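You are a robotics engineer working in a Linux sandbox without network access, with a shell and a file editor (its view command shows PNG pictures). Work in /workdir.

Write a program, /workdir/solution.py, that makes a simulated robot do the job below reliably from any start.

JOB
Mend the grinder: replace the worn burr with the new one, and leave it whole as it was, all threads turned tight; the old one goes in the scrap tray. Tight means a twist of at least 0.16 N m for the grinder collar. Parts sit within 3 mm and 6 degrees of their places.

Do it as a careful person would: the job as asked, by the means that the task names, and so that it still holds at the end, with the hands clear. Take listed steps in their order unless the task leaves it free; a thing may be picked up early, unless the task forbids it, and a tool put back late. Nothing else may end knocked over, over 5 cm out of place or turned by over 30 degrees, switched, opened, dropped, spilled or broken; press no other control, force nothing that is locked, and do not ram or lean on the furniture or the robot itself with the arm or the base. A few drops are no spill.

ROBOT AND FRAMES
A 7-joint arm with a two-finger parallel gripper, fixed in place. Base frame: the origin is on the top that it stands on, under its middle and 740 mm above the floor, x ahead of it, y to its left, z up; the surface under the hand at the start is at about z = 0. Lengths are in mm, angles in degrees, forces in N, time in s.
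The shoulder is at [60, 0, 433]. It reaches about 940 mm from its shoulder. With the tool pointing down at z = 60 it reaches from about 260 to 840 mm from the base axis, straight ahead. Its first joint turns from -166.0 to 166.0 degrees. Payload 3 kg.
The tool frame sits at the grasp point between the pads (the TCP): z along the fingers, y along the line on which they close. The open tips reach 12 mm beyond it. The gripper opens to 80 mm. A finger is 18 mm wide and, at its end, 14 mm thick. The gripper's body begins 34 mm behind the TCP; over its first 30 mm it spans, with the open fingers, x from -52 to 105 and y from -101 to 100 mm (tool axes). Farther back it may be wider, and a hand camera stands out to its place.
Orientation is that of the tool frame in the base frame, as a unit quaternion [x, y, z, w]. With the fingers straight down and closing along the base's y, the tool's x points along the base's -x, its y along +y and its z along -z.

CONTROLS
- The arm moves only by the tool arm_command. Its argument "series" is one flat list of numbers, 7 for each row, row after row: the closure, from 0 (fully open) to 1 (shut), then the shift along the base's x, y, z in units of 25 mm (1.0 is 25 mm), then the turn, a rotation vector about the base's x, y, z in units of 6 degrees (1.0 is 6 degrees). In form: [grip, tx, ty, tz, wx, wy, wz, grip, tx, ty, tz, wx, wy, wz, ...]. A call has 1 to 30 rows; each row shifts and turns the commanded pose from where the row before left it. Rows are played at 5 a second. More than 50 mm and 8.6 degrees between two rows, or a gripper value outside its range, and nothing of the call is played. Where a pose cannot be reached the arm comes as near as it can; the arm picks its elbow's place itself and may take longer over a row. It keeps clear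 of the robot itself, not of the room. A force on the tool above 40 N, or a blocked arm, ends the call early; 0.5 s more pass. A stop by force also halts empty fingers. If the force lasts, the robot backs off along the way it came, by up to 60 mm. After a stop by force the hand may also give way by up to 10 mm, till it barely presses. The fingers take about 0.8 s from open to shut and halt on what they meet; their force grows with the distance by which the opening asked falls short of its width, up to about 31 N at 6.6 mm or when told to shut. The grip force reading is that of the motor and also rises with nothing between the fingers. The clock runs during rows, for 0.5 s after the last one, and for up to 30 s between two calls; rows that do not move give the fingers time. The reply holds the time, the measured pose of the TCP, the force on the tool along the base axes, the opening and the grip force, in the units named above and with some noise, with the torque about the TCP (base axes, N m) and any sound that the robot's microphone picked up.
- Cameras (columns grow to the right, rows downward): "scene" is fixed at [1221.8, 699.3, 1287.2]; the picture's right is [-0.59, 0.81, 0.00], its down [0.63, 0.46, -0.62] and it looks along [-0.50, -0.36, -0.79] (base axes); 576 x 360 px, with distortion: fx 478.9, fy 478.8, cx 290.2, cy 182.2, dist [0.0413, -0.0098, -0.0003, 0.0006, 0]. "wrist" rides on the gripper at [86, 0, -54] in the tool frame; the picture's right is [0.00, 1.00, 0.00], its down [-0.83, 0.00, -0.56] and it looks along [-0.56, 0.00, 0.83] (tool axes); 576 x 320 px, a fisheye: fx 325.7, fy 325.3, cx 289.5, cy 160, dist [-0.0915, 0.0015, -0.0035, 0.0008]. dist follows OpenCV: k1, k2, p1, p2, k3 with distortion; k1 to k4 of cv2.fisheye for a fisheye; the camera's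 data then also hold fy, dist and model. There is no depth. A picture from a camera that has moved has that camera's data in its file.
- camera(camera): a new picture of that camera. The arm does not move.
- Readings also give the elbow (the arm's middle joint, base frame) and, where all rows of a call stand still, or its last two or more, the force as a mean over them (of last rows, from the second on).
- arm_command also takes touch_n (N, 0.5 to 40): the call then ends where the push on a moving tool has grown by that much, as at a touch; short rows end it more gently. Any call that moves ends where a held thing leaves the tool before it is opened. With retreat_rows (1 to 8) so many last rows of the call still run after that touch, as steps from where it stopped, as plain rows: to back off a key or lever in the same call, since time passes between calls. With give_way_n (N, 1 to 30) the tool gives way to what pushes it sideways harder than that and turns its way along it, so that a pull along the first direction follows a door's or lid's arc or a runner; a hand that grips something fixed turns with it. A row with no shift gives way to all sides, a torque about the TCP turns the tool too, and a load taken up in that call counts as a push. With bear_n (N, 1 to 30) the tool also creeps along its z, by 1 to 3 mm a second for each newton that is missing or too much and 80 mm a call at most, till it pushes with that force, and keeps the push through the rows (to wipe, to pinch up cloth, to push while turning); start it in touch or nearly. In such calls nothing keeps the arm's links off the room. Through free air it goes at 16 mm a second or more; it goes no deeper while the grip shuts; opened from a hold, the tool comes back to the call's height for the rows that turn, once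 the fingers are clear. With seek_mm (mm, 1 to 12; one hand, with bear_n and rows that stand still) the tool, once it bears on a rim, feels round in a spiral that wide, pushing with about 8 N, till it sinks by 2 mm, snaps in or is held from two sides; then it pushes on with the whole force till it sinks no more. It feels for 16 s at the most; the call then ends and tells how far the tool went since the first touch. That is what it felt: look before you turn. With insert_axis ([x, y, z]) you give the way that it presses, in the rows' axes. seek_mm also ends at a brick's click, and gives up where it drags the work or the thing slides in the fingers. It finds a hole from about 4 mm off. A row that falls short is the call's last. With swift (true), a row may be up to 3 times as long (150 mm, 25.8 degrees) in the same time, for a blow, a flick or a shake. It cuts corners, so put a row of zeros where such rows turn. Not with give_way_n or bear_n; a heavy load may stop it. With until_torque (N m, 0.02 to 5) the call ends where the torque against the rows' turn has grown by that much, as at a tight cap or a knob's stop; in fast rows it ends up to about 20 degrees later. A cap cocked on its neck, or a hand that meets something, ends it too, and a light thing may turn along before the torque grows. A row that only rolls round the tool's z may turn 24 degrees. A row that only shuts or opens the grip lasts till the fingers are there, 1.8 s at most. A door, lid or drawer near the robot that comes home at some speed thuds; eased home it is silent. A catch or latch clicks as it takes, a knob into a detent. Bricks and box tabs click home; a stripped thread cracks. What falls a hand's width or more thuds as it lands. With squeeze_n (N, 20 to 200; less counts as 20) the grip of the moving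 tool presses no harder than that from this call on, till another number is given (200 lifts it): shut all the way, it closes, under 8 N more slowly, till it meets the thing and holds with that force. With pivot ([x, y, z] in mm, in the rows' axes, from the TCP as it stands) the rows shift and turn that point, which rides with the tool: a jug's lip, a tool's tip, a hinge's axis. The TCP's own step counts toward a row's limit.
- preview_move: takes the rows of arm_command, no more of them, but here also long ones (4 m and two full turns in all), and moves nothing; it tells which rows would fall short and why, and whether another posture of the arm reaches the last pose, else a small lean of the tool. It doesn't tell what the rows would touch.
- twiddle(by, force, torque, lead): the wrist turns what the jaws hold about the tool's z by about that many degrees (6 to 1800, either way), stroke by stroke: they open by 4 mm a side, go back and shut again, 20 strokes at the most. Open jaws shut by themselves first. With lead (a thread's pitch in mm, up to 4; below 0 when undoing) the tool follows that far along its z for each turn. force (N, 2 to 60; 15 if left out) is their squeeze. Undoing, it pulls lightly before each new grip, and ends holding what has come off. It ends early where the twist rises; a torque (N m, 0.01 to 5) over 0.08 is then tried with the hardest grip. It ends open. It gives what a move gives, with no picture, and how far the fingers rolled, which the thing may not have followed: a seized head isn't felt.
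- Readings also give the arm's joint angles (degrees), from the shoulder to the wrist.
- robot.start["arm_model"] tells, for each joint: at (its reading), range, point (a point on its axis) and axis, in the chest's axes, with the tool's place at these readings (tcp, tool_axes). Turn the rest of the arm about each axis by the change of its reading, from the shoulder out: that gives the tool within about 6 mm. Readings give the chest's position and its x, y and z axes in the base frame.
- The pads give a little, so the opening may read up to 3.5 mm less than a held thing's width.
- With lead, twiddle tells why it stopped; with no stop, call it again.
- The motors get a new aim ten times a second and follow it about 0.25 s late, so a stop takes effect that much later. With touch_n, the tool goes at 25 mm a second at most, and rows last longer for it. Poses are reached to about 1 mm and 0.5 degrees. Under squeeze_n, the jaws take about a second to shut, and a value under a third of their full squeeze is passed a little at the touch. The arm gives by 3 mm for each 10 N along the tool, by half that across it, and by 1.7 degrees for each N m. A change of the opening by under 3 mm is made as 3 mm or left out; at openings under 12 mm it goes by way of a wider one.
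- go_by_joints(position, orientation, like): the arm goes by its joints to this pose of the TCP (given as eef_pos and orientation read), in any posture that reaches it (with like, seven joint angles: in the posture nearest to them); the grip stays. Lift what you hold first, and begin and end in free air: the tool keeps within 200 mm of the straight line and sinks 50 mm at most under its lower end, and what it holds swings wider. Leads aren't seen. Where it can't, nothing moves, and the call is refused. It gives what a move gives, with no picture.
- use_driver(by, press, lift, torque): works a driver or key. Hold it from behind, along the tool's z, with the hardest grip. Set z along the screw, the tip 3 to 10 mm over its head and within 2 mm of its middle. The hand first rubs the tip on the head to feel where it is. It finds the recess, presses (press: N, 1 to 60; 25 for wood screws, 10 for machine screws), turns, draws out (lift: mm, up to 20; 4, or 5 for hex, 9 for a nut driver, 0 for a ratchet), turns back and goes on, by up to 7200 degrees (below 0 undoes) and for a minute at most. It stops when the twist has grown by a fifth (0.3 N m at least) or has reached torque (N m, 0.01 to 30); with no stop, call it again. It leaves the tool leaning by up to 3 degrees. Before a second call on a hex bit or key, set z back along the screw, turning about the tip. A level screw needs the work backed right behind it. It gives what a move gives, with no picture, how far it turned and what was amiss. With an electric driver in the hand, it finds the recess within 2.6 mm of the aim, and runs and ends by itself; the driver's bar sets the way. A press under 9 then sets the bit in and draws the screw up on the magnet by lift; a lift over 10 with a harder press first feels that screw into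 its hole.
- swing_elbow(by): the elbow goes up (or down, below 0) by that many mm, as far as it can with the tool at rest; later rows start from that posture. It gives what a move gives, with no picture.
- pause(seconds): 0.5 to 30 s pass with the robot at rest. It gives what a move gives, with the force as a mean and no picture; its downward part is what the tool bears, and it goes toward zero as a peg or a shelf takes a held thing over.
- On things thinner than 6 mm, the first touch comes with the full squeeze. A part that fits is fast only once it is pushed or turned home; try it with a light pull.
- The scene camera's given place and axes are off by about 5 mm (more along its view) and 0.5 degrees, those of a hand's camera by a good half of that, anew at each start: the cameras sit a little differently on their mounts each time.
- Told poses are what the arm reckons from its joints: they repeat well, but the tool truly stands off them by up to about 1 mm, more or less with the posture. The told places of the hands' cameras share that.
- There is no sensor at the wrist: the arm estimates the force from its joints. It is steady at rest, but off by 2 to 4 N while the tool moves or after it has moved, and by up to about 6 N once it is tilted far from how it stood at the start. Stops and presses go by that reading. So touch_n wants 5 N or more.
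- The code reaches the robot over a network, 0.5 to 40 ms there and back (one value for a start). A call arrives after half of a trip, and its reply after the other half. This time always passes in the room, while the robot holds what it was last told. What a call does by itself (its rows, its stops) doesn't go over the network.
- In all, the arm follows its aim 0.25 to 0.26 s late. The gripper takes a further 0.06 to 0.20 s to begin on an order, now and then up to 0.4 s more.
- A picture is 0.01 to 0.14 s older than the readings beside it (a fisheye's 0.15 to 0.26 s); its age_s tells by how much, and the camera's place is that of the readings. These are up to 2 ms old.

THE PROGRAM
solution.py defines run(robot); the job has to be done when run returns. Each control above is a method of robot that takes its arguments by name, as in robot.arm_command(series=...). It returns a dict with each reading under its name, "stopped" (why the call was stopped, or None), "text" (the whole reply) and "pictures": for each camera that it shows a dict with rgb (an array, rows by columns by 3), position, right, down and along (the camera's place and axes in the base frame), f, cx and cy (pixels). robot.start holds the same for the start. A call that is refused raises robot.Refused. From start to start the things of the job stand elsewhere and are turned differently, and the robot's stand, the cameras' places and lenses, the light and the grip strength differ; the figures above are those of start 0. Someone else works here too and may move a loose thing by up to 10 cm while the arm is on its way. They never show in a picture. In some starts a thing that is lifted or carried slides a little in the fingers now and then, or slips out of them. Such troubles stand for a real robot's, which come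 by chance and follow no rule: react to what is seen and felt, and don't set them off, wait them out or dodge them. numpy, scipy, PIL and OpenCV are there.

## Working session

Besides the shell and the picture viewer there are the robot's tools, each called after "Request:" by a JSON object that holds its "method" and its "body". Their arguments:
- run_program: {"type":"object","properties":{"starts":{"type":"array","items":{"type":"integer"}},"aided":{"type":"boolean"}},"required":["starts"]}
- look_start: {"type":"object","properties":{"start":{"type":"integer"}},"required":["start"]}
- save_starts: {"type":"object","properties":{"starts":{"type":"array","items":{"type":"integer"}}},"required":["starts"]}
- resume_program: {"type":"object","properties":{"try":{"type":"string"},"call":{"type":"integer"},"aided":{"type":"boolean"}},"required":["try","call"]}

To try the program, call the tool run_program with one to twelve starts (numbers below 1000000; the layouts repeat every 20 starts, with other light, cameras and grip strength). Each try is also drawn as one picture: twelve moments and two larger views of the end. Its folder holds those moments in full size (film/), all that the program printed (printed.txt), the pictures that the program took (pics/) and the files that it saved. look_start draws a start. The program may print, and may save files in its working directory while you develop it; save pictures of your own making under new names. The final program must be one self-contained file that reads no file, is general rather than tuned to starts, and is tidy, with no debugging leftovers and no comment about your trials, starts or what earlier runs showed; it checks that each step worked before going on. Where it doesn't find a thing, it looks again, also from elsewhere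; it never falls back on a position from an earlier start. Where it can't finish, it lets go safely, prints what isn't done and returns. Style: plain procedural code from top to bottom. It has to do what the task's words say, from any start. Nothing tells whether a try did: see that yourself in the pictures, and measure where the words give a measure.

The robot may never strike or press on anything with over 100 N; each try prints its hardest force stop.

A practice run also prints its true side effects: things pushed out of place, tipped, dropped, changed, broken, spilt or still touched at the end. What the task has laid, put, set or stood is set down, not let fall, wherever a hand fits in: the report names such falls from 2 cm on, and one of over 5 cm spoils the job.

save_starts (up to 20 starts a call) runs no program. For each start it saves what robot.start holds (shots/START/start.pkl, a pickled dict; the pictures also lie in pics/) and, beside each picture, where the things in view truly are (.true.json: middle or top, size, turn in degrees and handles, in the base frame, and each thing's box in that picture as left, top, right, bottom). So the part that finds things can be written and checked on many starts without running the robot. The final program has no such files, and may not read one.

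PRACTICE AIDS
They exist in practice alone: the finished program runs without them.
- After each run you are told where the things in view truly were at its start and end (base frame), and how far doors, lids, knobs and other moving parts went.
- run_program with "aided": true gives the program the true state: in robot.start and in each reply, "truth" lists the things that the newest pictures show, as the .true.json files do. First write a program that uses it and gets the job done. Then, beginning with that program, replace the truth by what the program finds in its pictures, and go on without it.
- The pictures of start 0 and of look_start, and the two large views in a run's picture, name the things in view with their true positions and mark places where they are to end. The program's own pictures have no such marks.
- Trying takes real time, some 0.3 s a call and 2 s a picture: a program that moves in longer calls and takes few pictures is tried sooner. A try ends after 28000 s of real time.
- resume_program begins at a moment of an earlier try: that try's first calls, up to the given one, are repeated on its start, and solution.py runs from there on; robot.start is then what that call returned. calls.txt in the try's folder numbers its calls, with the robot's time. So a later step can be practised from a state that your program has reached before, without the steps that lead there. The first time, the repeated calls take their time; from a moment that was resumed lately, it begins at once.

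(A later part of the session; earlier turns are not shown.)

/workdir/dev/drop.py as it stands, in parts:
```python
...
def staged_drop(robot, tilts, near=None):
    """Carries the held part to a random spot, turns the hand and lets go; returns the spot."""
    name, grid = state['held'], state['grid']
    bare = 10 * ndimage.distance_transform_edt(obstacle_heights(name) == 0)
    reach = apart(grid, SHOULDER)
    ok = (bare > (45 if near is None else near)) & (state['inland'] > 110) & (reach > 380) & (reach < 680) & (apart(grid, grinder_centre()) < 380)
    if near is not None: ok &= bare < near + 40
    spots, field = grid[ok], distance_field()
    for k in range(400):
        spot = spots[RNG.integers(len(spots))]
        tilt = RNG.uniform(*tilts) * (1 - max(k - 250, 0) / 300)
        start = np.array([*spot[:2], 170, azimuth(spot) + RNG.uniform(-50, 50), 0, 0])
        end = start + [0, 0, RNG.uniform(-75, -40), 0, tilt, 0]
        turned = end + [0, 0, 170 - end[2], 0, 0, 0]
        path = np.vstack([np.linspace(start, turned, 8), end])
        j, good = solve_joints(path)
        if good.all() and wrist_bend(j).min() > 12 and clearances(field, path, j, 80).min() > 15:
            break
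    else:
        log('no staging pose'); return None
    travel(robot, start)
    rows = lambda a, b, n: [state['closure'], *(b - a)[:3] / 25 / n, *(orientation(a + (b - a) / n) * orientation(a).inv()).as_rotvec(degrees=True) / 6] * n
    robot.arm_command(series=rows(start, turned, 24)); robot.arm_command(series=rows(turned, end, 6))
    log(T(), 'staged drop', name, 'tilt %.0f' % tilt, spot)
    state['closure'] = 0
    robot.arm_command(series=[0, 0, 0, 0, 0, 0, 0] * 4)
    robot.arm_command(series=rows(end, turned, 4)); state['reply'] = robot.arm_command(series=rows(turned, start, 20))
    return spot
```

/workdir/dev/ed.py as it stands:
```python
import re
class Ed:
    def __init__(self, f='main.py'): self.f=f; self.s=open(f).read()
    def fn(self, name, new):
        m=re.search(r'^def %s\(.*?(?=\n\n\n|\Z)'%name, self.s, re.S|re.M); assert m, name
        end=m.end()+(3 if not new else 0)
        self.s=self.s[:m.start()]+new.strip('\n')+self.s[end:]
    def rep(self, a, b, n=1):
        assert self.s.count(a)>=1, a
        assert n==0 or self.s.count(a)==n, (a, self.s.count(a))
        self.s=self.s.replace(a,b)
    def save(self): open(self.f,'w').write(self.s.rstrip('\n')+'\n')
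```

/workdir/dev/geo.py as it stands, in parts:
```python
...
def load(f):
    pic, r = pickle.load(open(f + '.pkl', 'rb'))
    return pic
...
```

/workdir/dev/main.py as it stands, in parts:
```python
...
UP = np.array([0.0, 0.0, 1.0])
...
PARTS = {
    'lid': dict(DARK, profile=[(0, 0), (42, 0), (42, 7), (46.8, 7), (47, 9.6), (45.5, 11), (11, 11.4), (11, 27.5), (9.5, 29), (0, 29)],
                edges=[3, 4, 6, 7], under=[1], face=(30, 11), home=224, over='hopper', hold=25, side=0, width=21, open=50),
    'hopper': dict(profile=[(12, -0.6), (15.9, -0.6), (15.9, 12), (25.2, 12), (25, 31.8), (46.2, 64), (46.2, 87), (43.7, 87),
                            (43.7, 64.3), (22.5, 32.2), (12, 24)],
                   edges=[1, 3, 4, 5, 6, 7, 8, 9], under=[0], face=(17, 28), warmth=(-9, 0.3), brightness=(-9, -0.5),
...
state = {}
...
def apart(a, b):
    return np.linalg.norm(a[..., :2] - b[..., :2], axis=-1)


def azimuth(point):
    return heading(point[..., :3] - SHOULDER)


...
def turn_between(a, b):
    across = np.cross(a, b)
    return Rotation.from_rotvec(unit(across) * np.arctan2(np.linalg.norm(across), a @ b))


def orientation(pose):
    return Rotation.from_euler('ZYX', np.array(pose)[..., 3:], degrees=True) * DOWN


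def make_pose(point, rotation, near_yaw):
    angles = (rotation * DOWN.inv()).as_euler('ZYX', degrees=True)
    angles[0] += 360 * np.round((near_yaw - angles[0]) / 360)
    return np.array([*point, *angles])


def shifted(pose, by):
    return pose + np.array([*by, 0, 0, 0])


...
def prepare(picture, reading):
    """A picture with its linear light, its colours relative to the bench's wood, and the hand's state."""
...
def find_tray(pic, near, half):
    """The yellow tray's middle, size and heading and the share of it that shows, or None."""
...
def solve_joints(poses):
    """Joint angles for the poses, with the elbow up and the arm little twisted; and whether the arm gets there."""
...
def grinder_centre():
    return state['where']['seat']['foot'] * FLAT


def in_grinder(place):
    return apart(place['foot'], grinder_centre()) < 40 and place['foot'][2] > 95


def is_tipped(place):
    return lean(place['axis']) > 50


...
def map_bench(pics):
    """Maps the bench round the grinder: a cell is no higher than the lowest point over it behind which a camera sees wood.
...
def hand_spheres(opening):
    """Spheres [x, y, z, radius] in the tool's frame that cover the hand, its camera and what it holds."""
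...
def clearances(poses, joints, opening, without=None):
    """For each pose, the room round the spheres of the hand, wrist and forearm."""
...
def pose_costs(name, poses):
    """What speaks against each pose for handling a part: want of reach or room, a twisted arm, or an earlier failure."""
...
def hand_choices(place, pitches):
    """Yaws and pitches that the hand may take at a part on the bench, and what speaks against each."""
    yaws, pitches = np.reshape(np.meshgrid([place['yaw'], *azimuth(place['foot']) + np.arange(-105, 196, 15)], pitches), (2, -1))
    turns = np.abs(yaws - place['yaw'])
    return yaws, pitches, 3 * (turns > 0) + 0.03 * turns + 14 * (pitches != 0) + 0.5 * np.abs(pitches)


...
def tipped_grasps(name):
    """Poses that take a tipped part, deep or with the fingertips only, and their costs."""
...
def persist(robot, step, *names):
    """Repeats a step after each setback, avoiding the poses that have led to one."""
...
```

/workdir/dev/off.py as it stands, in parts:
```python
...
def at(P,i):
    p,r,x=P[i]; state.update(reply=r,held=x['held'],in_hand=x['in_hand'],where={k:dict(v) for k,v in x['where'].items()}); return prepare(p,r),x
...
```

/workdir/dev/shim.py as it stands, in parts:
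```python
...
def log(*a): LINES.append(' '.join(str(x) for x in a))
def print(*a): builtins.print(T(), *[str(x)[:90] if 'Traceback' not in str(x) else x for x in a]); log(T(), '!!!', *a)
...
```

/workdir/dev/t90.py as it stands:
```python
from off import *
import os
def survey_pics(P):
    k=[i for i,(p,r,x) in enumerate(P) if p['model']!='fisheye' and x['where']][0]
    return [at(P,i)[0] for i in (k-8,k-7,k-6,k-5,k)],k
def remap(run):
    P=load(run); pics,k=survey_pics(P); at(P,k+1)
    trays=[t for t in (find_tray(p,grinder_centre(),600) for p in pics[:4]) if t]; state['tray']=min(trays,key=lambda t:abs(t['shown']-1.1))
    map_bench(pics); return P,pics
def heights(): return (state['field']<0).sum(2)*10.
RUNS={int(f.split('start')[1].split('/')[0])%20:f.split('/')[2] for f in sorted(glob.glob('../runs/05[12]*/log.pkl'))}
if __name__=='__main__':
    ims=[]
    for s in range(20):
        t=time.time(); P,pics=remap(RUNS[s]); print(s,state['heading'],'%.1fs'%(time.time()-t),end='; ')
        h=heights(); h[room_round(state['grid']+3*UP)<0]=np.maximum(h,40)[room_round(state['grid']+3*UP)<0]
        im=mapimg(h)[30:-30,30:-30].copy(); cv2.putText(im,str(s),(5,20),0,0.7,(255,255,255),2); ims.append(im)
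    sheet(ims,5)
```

```bash
cd /workdir/dev; python3 - <<'E'
from ed import Ed
e=Ed()
e.rep("np.arange(-105, 196, 15)], pitches)","np.arange(-105, 196, 7.5)], pitches)")
e.fn('upright_grasps','''
def upright_grasps(name):
    """Poses that take a part from above, and their costs. Where room is short on the bench, the hand may lean or grip off centre."""
    part, place, poses, costs = PARTS[name], state['where'][name], [], []
    choices = ([state['yaw']], [0], [0]) if in_grinder(place) else hand_choices(place, (0, 7, -7, 13, -13, 24, -24, 36, -36))
    for yaw, pitch, cost in zip(*choices):
        turn = turn_between(UP, place['axis']) * orientation([0, 0, 0, yaw, pitch, 0])
        closing = turn.apply([0, 1, 0])
        pose = make_pose(place['foot'] + place['axis'] * (part['hold'] + 0.11 * abs(pitch)) + closing * part['side'], turn, yaw)
        for offset in (0,) if in_grinder(place) or part['side'] else (0, 5, -5):
            poses.append(shifted(pose, offset * np.cross(closing, place['axis'])))
            costs.append(cost + 4 * abs(offset))
    return np.array(poses), np.array(costs)
''')
e.save()
E
cat > t93.py <<'E'
from t90 import *
for run,i,name in (('052_start158',32,'new burr'),('049_start4',62,'ring'),('050_start7',29,'worn burr'),('050_start4',29,'worn burr'),('049_start1',41,'worn burr')):
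    P,_=remap(run); pic,x=at(P,i); state['failed']=[]; place=state['where'][name]; t=time.time()
    poses,c0=tipped_grasps(name) if is_tipped(place) else upright_grasps(name)
    c1=pose_costs(name,poses); print(run,len(poses),'%.1fs'%(time.time()-t)); j,ok=solve_joints(poses); cl=clearances(poses,j,PARTS[name]['open'],name); sp=hand_spheres(PARTS[name]['open'])
    for b in np.argsort(c0+c1)[:4]:
        k=cl[b].argmin()
        print('  y%.0f p%.0f'%(poses[b,3]-azimuth(poses[b]),poses[b,4]),'off %.0f'%apart(poses[b],place['foot']),'c %.0f %.0f'%(c0[b],c1[b]),'room %.0f'%cl[b,k],sp[k] if k<len(sp) else k-len(sp),np.round(j[b]).astype(int))
    F=np.array(pickle.load(open(f'../runs/{run}/log.pkl','rb'))[1]['failed'])[1:4]; cl=clearances(F,solve_joints(F)[0],PARTS[name]['open'],name)
    print('  failed:',[('%.0f'%c.min(),sp[c.argmin()][:3] if c.argmin()<len(sp) else c.argmin()-len(sp)) for c in cl])
E
python3 t93.py
```

```text
052_start158 1134 0.5s
  y-38 p-7 off 0 c 23 40 room 6 [ -4. 100. -34.   0.] [ 35  41  -6 155   3 -21  40]
  y-38 p0 off 5 c 25 38 room 5 [-52.  -7. -70.   0.] [ 26  39   0 154   0 -12  38]
  y-30 p-7 off 0 c 22 42 room 4 [-52.  -7. -43.   0.] [ 33  41  -5 155   3 -22  32]
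  y-30 p-13 off 0 c 25 40 room 6 [ -4. 100. -34.   0.] [ 40  44  -8 156   6 -30  34]
  failed: [('-3', array([-52.,  21., -70.])), ('-8', array([ 34. , -83.3, -68. ])), ('-11', array([-52.,  21., -70.]))]Traceback (most recent call last):
  File "/workdir/dev/t93.py", line 3, in <module>
    P,_=remap(run); pic,x=at(P,i); state['failed']=[]; place=state['where'][name]; t=time.time()
        ~~~~~^^^^^
  File "/workdir/dev/t90.py", line 7, in remap
    P=load(run); pics,k=survey_pics(P); at(P,k+1)
  File "/workdir/dev/off.py", line 6, in load
    P,S=pickle.load(open(glob.glob(f'../runs/{run}/log.pkl')[0],'rb')); state.update(S); state['wood']={}; state['arm']=pickle.load(open('../shots/0/start.pkl','rb'))['arm_model']; prepare(*P[0][:2]); prepare(*P[1][:2]); return P
                         ~~~~~~~~~~~~~~~~~~~~~~~~~~~~~~~~~~~^^^
IndexError: list index out of range
```

```bash
cd /workdir/dev; sed -i "s/('049_start4',62,'ring'),//" t93.py; python3 t93.py | tail -18; cat exp3.py exp6.py; grep -n "^19[0-9] \|^20[0-3] " ../runs/052_start158/calls.txt
```

```text
050_start7 1134 0.5s
  y75 p24 off 0 c 30 36 room 5 [-52.   7. -70.   0.] [ 93  50 -22 116 -11  27 -53]
  y68 p24 off 0 c 30 46 room 3 [-52.  21. -70.   0.] [ 89  50 -19 114 -11  31 -47]
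  y173 p-24 off 0 c 33 54 room 3 [ 0. 38.  2. 10.] [  63   51    2  104    2   49 -175]
  y60 p24 off 5 c 50 38 room 4 [-52.  35. -70.   0.] [ 86  50 -17 113 -11  34 -42]
  failed: [('1', array([  0., -38.,   2.])), ('1', array([ 0., 38.,  2.])), ('1', array([  0., -38.,   2.]))]
050_start4 1134 0.4s
  y165 p-24 off 0 c 33 107 room -3 [  0. -53. -22.  10.] [  55   51    4  103    3   49 -170]
  y173 p-24 off 5 c 53 98 room -1 [ 62. -35. -40.   0.] [  57   52    2  102    2   50 -175]
  y173 p-24 off 0 c 33 138 room -6 [ 62. -35. -40.   0.] [  57   51    2  103    2   50 -175]
  y165 p-36 off 5 c 59 116 room -2 [  0. -53. -22.  10.] [  54   57    4   92    4   66 -170]
  failed: [('-6', array([  0., -53., -22.])), ('-7', array([  0.,  53., -22.])), ('-6', array([  0., -53., -22.]))]
049_start1 48 0.0s
  y152 p-14 off 9 c 39 82 room 1 [ 62. -21. -40.   0.] [  60   52    5  104    3   37 -158]
  y153 p-14 off 9 c 39 82 room 1 [ 62.  21. -40.   0.] [  60   52    5  104    3   37 -158]
  y-28 p0 off 12 c 5 164 room -8 [ 62. -35. -40.   0.] [ 66  50   0 113   0  16  28]
  y-28 p0 off 12 c 5 166 room -8 [ 62. -35. -40.   0.] [ 66  50   0 113   0  16  27]
  failed: [('-27', array([ 34., 100., -68.])), ('-27', array([ 34., 100., -68.])), ('-27', array([ 34., 100., -68.]))]


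def restore(robot, runs):
    import glob
    for f in [g for r in runs for g in glob.glob('/workdir/runs/%s/log.pkl' % r)]:
        calls = {float(l.split()[1]): int(l.split()[0]) for l in open(f.replace('log.pkl', 'calls.txt')) if l[0].isdigit()}
        P, S = pickle.load(open(f, 'rb'))
        hit = [i for i, p in enumerate(P) if abs(p[1]['time'] - robot.start['time']) < 1.5 and np.abs(np.array(p[1]['eef_pos']) - robot.start['eef_pos']).max() < 3]
        if hit: break
    state.update(S); state.update(reply=robot.start, held=None, failed=[], closure=0, wood={})
    prepare(*P[0][:2]); prepare(*P[1][:2])
    state['where'] = {n: dict(dict(lost=False), **v) for n, v in P[hit[0]][2]['where'].items()}
def _run(robot):
    restore(robot, ['032_start90', '032_start110', '032_start97', '038_start129'])
    name = [n for n, p in state['where'].items() if p['fell']][0]
    state['where'][name]['lost'] = True; state['screwed'] = False
    persist(robot, put_aside, name)
    print('stands', name)
190:190 338.3 s go_by_joints
191:191 344.8 s arm_command
192:192 346.6 s arm_command
193:193 346.6 s camera
194:194 348.8 s arm_command
195:195 349.7 s arm_command
196:196 352.3 s arm_command
197:197 353.6 s arm_command
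198:198 354.9 s arm_command
199:199 356.3 s arm_command
200:200 362.0 s arm_command
201:201 362.9 s arm_command
202:202 362.9 s camera
203:203 366.4 s arm_command
```

```bash
cd /workdir/dev; cat > exp7.py <<'E'

def _run(robot):
    import glob
    for f in [g for r in ('052_start158', '050_start7', '050_start4') for g in glob.glob('/workdir/runs/%s/log.pkl' % r)]:
        P, S = pickle.load(open(f, 'rb'))
        hit = [i for i, p in enumerate(P) if abs(p[1]['time'] - robot.start['time']) < 1.5 and np.abs(np.array(p[1]['eef_pos']) - robot.start['eef_pos']).max() < 3]
        if hit: break
    state.update(S); state.update(reply=robot.start, held=None, failed=[], closure=0, wood={})
    prepare(*P[0][:2]); prepare(*P[1][:2])
    k = [i for i, (p, r, x) in enumerate(P) if p['model'] != 'fisheye' and x['where']][0]
    pics = [prepare(*P[i][:2]) for i in (k - 8, k - 7, k - 6, k - 5, k)]
    state['where'] = P[k + 1][2]['where']
    state['tray'] = min(filter(None, (find_tray(p, grinder_centre(), 600) for p in pics[:4])), key=lambda t: abs(t['shown'] - 1.1))
    map_bench(pics)
    state['where'] = {n: dict(v) for n, v in P[hit[0]][2]['where'].items()}
    persist(robot, *((build_in, 'new burr') if '158' in f else (scrap, 'worn burr')))
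    print('step done')
E
cp main.py main_v51.py; cat main.py shim.py exp7.py > ../solution.py
```

```text
(no output)
```

Request:
{"method": "resume_program", "body": {"try": "052_start158", "call": 202}}

```text
start 158: the program ran to its end; ended at 449 s after 52 calls; force stops 0; side effects: none; picture: runs/053_start158/film.png
truly, at the start (base frame, mm): new burr middle [287.0, 137.0, 12.0], turned -27.0 degrees; bean hopper middle [480.0, 90.0, 187.0], turned 0.0 degrees; hopper lid middle [480.0, 90.0, 239.0], turned 0.0 degrees; grinder collar middle [480.0, 90.0, 133.0], turned 0.0 degrees; scrap tray top [710.0, 30.0, 4.0], turned 0.0 degrees
truly, at the end (base frame, mm): new burr middle [479.0, 89.0, 117.0], turned 49.0 degrees; pressure ring middle [709.0, 341.0, 8.0], turned 60.0 degrees; bean hopper middle [590.0, 421.0, 44.0], turned 162.0 degrees; hopper lid middle [670.0, 241.0, 15.0], turned -6.0 degrees; grinder collar middle [770.0, 160.0, 24.0], turned 6.0 degrees; worn burr middle [714.0, 31.0, 16.0], turned 6.0 degrees; scrap tray top [710.0, 30.0, 4.0], turned 0.0 degrees; grinder body middle [480.0, 62.0, 64.0], turned 0.0 degrees; scrap tray middle [710.0, 30.0, 14.0], turned 0.0 degrees; leaflet middle [224.0, 356.0, 133.0], turned -11.0 degrees
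[52 449s] step done
[52 449s] real 74 s, cpu 9
```

Request:
{"method": "resume_program", "body": {"try": "050_start7", "call": 205}}

```text
start 7: the program ran to its end; ended at 469 s after 46 calls; force stops 0; side effects: none; picture: runs/054_start7/film.png
truly, at the start (base frame, mm): new burr middle [335.0, 203.0, 12.0], turned -146.0 degrees; bean hopper middle [311.0, 368.0, 187.0], turned 45.0 degrees; hopper lid middle [311.0, 368.0, 239.0], turned 45.0 degrees; grinder collar middle [311.0, 368.0, 133.0], turned 45.0 degrees; scrap tray top [516.0, 488.0, 4.0], turned 45.0 degrees; leaflet middle [-3.0, 467.0, 133.0], turned 34.0 degrees
truly, at the end (base frame, mm): new burr middle [335.0, 203.0, 12.0], turned -146.0 degrees; pressure ring middle [380.0, 499.0, 8.0], turned 151.0 degrees; bean hopper middle [101.0, 339.0, 44.0], turned 87.0 degrees; hopper lid middle [420.0, 618.0, 15.0], turned 34.0 degrees; grinder collar middle [461.0, 359.0, 24.0], turned 97.0 degrees; worn burr middle [518.0, 488.0, 16.0], turned -97.0 degrees; scrap tray top [516.0, 488.0, 4.0], turned 45.0 degrees; scrap tray middle [516.0, 488.0, 14.0], turned 45.0 degrees; grinder body middle [330.0, 348.0, 64.0], turned 45.0 degrees
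[46 469s] step done
[46 469s] real 66 s, cpu 18
```

```bash
cd /workdir/dev; cat main.py shim.py > ../solution.py; python3 unused.py; sed -i 's/bare = 10 \* ndimage.distance_transform_edt(obstacle_heights(name) == 0)/bare = room_round(grid, name)/; s/spots, field = grid\[ok\], distance_field()/spots = grid[ok]/; s/clearances(field, path, j, 80)/clearances(path, j, 80)/' drop.py
```

```text
unused global run
longest line 143 over 130: 18 lines 1413
```

Request:
{"method": "run_program", "body": {"starts": [167,168,169,170,171,172,173,174,175,176,177,178]}}

```text
start 167: the program ran to its end; ended at 595 s after 323 calls; force stops 0; side effects: none; picture: runs/055_start167/film.png
truly, at the start (base frame, mm): new burr middle [335.0, 203.0, 12.0], turned -146.0 degrees; bean hopper middle [311.0, 368.0, 187.0], turned 45.0 degrees; hopper lid middle [311.0, 368.0, 239.0], turned 45.0 degrees; grinder collar middle [311.0, 368.0, 133.0], turned 45.0 degrees; scrap tray top [516.0, 488.0, 4.0], turned 45.0 degrees; grinder body middle [330.0, 348.0, 64.0], turned 45.0 degrees
truly, at the end (base frame, mm): bean hopper middle [311.0, 367.0, 187.0], turned 47.0 degrees; hopper lid middle [311.0, 368.0, 239.0], turned 45.0 degrees; grinder collar middle [311.0, 368.0, 133.0], turned 3.0 degrees; worn burr middle [517.0, 491.0, 16.0], turned 52.0 degrees; scrap tray top [516.0, 488.0, 4.0], turned 45.0 degrees; grinder body middle [330.0, 348.0, 64.0], turned 45.0 degrees
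[322 592s] The grinder is mended.
[323 595s] real 609 s, cpu 27

start 168: the program ran to its end; ended at 585 s after 314 calls; force stops 0; side effects: none; picture: runs/055_start168/film.png
truly, at the start (base frame, mm): new burr middle [347.0, 76.0, 12.0], turned -59.0 degrees; bean hopper middle [480.0, 90.0, 187.0], turned 0.0 degrees; hopper lid middle [480.0, 90.0, 239.0], turned 0.0 degrees; grinder collar middle [480.0, 90.0, 133.0], turned 0.0 degrees; scrap tray top [710.0, 30.0, 4.0], turned 0.0 degrees; leaflet middle [130.0, 363.0, 133.0], turned 4.0 degrees; grinder body middle [480.0, 62.0, 64.0], turned 0.0 degrees
truly, at the end (base frame, mm): bean hopper middle [480.0, 90.0, 187.0], turned 1.0 degrees; hopper lid middle [480.0, 90.0, 239.0], turned 0.0 degrees; grinder collar middle [480.0, 90.0, 133.0], turned -42.0 degrees; worn burr middle [712.0, 31.0, 16.0], turned 5.0 degrees; scrap tray top [710.0, 30.0, 4.0], turned 0.0 degrees; grinder body middle [480.0, 62.0, 64.0], turned 0.0 degrees
[313 582s] The grinder is mended.
[314 585s] real 601 s, cpu 28

start 169: the program ran to its end; ended at 649 s after 344 calls; force stops 0; side effects: none; picture: runs/055_start169/film.png
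truly, at the start (base frame, mm): new burr middle [724.0, -279.0, 12.0], turned 70.0 degrees; bean hopper middle [445.0, -219.0, 187.0], turned 135.0 degrees; hopper lid middle [445.0, -219.0, 239.0], turned 135.0 degrees; grinder collar middle [445.0, -219.0, 133.0], turned 135.0 degrees; scrap tray top [325.0, -14.0, 4.0], turned 135.0 degrees
truly, at the end (base frame, mm): bean hopper middle [445.0, -219.0, 187.0], turned 138.0 degrees; hopper lid middle [445.0, -221.0, 239.0], turned 136.0 degrees; grinder collar middle [445.0, -219.0, 133.0], turned 93.0 degrees; worn burr middle [323.0, -12.0, 16.0], turned 147.0 degrees; scrap tray top [325.0, -14.0, 4.0], turned 135.0 degrees; grinder body middle [465.0, -200.0, 64.0], turned 135.0 degrees
[343 645s] The grinder is mended.
[344 648s] real 657 s, cpu 51

start 170: the program ran to its end; ended at 651 s after 353 calls; force stops 0; side effects: none; picture: runs/055_start170/film.png
truly, at the start (base frame, mm): new burr middle [279.0, -33.0, 12.0], turned -158.0 degrees; bean hopper middle [430.0, 90.0, 187.0], turned 0.0 degrees; hopper lid middle [430.0, 90.0, 239.0], turned 0.0 degrees; grinder collar middle [430.0, 90.0, 133.0], turned 0.0 degrees; scrap tray top [660.0, 30.0, 4.0], turned 0.0 degrees
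truly, at the end (base frame, mm): bean hopper middle [429.0, 90.0, 187.0], turned 2.0 degrees; hopper lid middle [430.0, 90.0, 239.0], turned 0.0 degrees; grinder collar middle [429.0, 90.0, 133.0], turned -43.0 degrees; worn burr middle [663.0, 32.0, 16.0], turned 4.0 degrees; scrap tray top [660.0, 30.0, 4.0], turned 0.0 degrees; grinder body middle [429.0, 63.0, 64.0], turned -1.0 degrees
[352 648s] The grinder is mended.
[353 651s] real 646 s, cpu 31

start 171: the program ran to its end; ended at 623 s after 325 calls; force stops 0; side effects: none; picture: runs/055_start171/film.png
truly, at the start (base frame, mm): new burr middle [589.0, 270.0, 12.0], turned 38.0 degrees; bean hopper middle [420.0, 210.0, 187.0], turned -180.0 degrees; hopper lid middle [420.0, 210.0, 239.0], turned -180.0 degrees; grinder collar middle [420.0, 210.0, 133.0], turned -180.0 degrees; scrap tray top [190.0, 270.0, 4.0], turned -180.0 degrees
truly, at the end (base frame, mm): bean hopper middle [419.0, 210.0, 187.0], turned -178.0 degrees; hopper lid middle [420.0, 210.0, 239.0], turned -179.0 degrees; grinder collar middle [420.0, 210.0, 133.0], turned 137.0 degrees; worn burr middle [189.0, 279.0, 16.0], turned -10.0 degrees; scrap tray top [190.0, 270.0, 4.0], turned -180.0 degrees; grinder body middle [420.0, 238.0, 64.0], turned 180.0 degrees
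[324 619s] The grinder is mended.
[325 623s] real 629 s, cpu 26

start 172: the program ran to its end; ended at 716 s after 379 calls; force stops 0; side effects: none; picture: runs/055_start172/film.png
truly, at the start (base frame, mm): new burr middle [349.0, 44.0, 12.0], turned -84.0 degrees; bean hopper middle [480.0, 90.0, 187.0], turned 0.0 degrees; hopper lid middle [480.0, 90.0, 239.0], turned 0.0 degrees; grinder collar middle [480.0, 90.0, 133.0], turned 0.0 degrees; scrap tray top [710.0, 30.0, 4.0], turned 0.0 degrees; grinder body middle [480.0, 62.0, 64.0], turned 0.0 degrees
truly, at the end (base frame, mm): bean hopper middle [479.0, 90.0, 187.0], turned 2.0 degrees; hopper lid middle [480.0, 90.0, 239.0], turned -161.0 degrees; grinder collar middle [480.0, 90.0, 133.0], turned -41.0 degrees; worn burr middle [712.0, 32.0, 16.0], turned 6.0 degrees; scrap tray top [710.0, 30.0, 4.0], turned 0.0 degrees; grinder body middle [480.0, 63.0, 64.0], turned 0.0 degrees
[311 572s] the lid slipped out of the fingers; trying again
[378 712s] The grinder is mended.
[379 716s] real 704 s, cpu 63

start 173: the program ran to its end; ended at 626 s after 337 calls; force stops 0; side effects: none; picture: runs/055_start173/film.png
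truly, at the start (base frame, mm): new burr middle [186.0, 285.0, 12.0], turned 27.0 degrees; bean hopper middle [311.0, 368.0, 187.0], turned 45.0 degrees; hopper lid middle [311.0, 368.0, 239.0], turned 45.0 degrees; grinder collar middle [311.0, 368.0, 133.0], turned 45.0 degrees; scrap tray top [516.0, 488.0, 4.0], turned 45.0 degrees; leaflet middle [-24.0, 478.0, 133.0], turned 54.0 degrees
truly, at the end (base frame, mm): bean hopper middle [311.0, 368.0, 187.0], turned 46.0 degrees; hopper lid middle [311.0, 368.0, 239.0], turned 45.0 degrees; grinder collar middle [311.0, 368.0, 133.0], turned 4.0 degrees; worn burr middle [517.0, 491.0, 16.0], turned 51.0 degrees; scrap tray top [516.0, 488.0, 4.0], turned 45.0 degrees; grinder body middle [331.0, 348.0, 64.0], turned 45.0 degrees
[336 623s] The grinder is mended.
[337 626s] real 630 s, cpu 29

start 174: the program ran to its end; ended at 791 s after 396 calls; force stops 0; side effects: none; picture: runs/055_start174/film.png
truly, at the start (base frame, mm): new burr middle [536.0, 279.0, 12.0], turned -58.0 degrees; bean hopper middle [420.0, 210.0, 187.0], turned -180.0 degrees; hopper lid middle [420.0, 210.0, 239.0], turned -180.0 degrees; grinder collar middle [420.0, 210.0, 133.0], turned -180.0 degrees; scrap tray top [190.0, 270.0, 4.0], turned -180.0 degrees; grinder body middle [420.0, 238.0, 64.0], turned -180.0 degrees
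truly, at the end (base frame, mm): bean hopper middle [420.0, 211.0, 187.0], turned -74.0 degrees; hopper lid middle [421.0, 211.0, 239.0], turned 180.0 degrees; grinder collar middle [420.0, 210.0, 133.0], turned 140.0 degrees; worn burr middle [191.0, 282.0, 16.0], turned -10.0 degrees; scrap tray top [190.0, 270.0, 4.0], turned -180.0 degrees; grinder body middle [420.0, 238.0, 64.0], turned 180.0 degrees
[67 97s] the hopper slipped out of the fingers; trying again
[101 188s] the hopper slipped out of the fingers; trying again
[395 788s] The grinder is mended.
[396 791s] real 812 s, cpu 137

start 175: the program ran to its end; ended at 671 s after 346 calls; force stops 0; side effects: none; picture: runs/055_start175/film.png
truly, at the start (base frame, mm): new burr middle [160.0, -173.0, 12.0], turned 43.0 degrees; bean hopper middle [403.0, -276.0, 187.0], turned -45.0 degrees; hopper lid middle [403.0, -276.0, 239.0], turned -45.0 degrees; grinder collar middle [403.0, -276.0, 133.0], turned -45.0 degrees; scrap tray top [523.0, -481.0, 4.0], turned -45.0 degrees
truly, at the end (base frame, mm): bean hopper middle [403.0, -275.0, 187.0], turned -42.0 degrees; hopper lid middle [403.0, -276.0, 239.0], turned -48.0 degrees; grinder collar middle [403.0, -276.0, 133.0], turned -85.0 degrees; worn burr middle [525.0, -482.0, 16.0], turned -36.0 degrees; scrap tray top [523.0, -481.0, 4.0], turned -45.0 degrees; grinder body middle [383.0, -295.0, 64.0], turned -45.0 degrees
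[345 668s] The grinder is mended.
[346 671s] real 669 s, cpu 48

start 176: the program ran to its end; ended at 594 s after 325 calls; force stops 0; side effects: none; picture: runs/055_start176/film.png
truly, at the start (base frame, mm): new burr middle [282.0, 252.0, 12.0], turned 25.0 degrees; bean hopper middle [276.0, 403.0, 187.0], turned 45.0 degrees; hopper lid middle [276.0, 403.0, 239.0], turned 45.0 degrees; grinder collar middle [276.0, 403.0, 133.0], turned 45.0 degrees; scrap tray top [481.0, 523.0, 4.0], turned 45.0 degrees
truly, at the end (base frame, mm): bean hopper middle [275.0, 402.0, 187.0], turned 49.0 degrees; hopper lid middle [275.0, 402.0, 239.0], turned 45.0 degrees; grinder collar middle [276.0, 403.0, 133.0], turned 5.0 degrees; worn burr middle [481.0, 524.0, 16.0], turned 50.0 degrees; scrap tray top [481.0, 523.0, 4.0], turned 45.0 degrees; grinder body middle [295.0, 383.0, 64.0], turned 44.0 degrees
[324 591s] The grinder is mended.
[325 594s] real 608 s, cpu 28

start 177: the program ran to its end; ended at 654 s after 354 calls; force stops 0; side effects: none; picture: runs/055_start177/film.png
truly, at the start (base frame, mm): new burr middle [232.0, 706.0, 12.0], turned 39.0 degrees; bean hopper middle [219.0, 445.0, 187.0], turned -135.0 degrees; hopper lid middle [219.0, 445.0, 239.0], turned -135.0 degrees; grinder collar middle [219.0, 445.0, 133.0], turned -135.0 degrees; scrap tray top [14.0, 325.0, 4.0], turned -135.0 degrees; grinder body middle [200.0, 465.0, 64.0], turned -135.0 degrees
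truly, at the end (base frame, mm): bean hopper middle [219.0, 445.0, 187.0], turned -132.0 degrees; hopper lid middle [219.0, 445.0, 239.0], turned -135.0 degrees; grinder collar middle [219.0, 445.0, 133.0], turned -176.0 degrees; worn burr middle [10.0, 327.0, 16.0], turned 28.0 degrees; scrap tray top [14.0, 325.0, 4.0], turned -135.0 degrees; grinder body middle [200.0, 465.0, 64.0], turned -135.0 degrees
[226 384s] the fingers did not close on the ring; trying again
[353 650s] The grinder is mended.
[354 654s] real 634 s, cpu 33

start 178: the program ran to its end; ended at 764 s after 392 calls; force stops 0; side effects: none; picture: runs/055_start178/film.png
truly, at the start (base frame, mm): new burr middle [287.0, 137.0, 12.0], turned -27.0 degrees; bean hopper middle [480.0, 90.0, 187.0], turned 0.0 degrees; hopper lid middle [480.0, 90.0, 239.0], turned 0.0 degrees; grinder collar middle [480.0, 90.0, 133.0], turned 0.0 degrees; scrap tray top [710.0, 30.0, 4.0], turned 0.0 degrees
truly, at the end (base frame, mm): bean hopper middle [479.0, 90.0, 187.0], turned 158.0 degrees; hopper lid middle [480.0, 89.0, 239.0], turned 0.0 degrees; grinder collar middle [480.0, 90.0, 133.0], turned -41.0 degrees; worn burr middle [712.0, 31.0, 16.0], turned 6.0 degrees; scrap tray top [710.0, 30.0, 4.0], turned 0.0 degrees; grinder body middle [479.0, 62.0, 64.0], turned -1.0 degrees
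[66 96s] the hopper slipped out of the fingers; trying again
[186 362s] the ring slipped out of the fingers; trying again
[391 761s] The grinder is mended.
[392 764s] real 763 s, cpu 99
```

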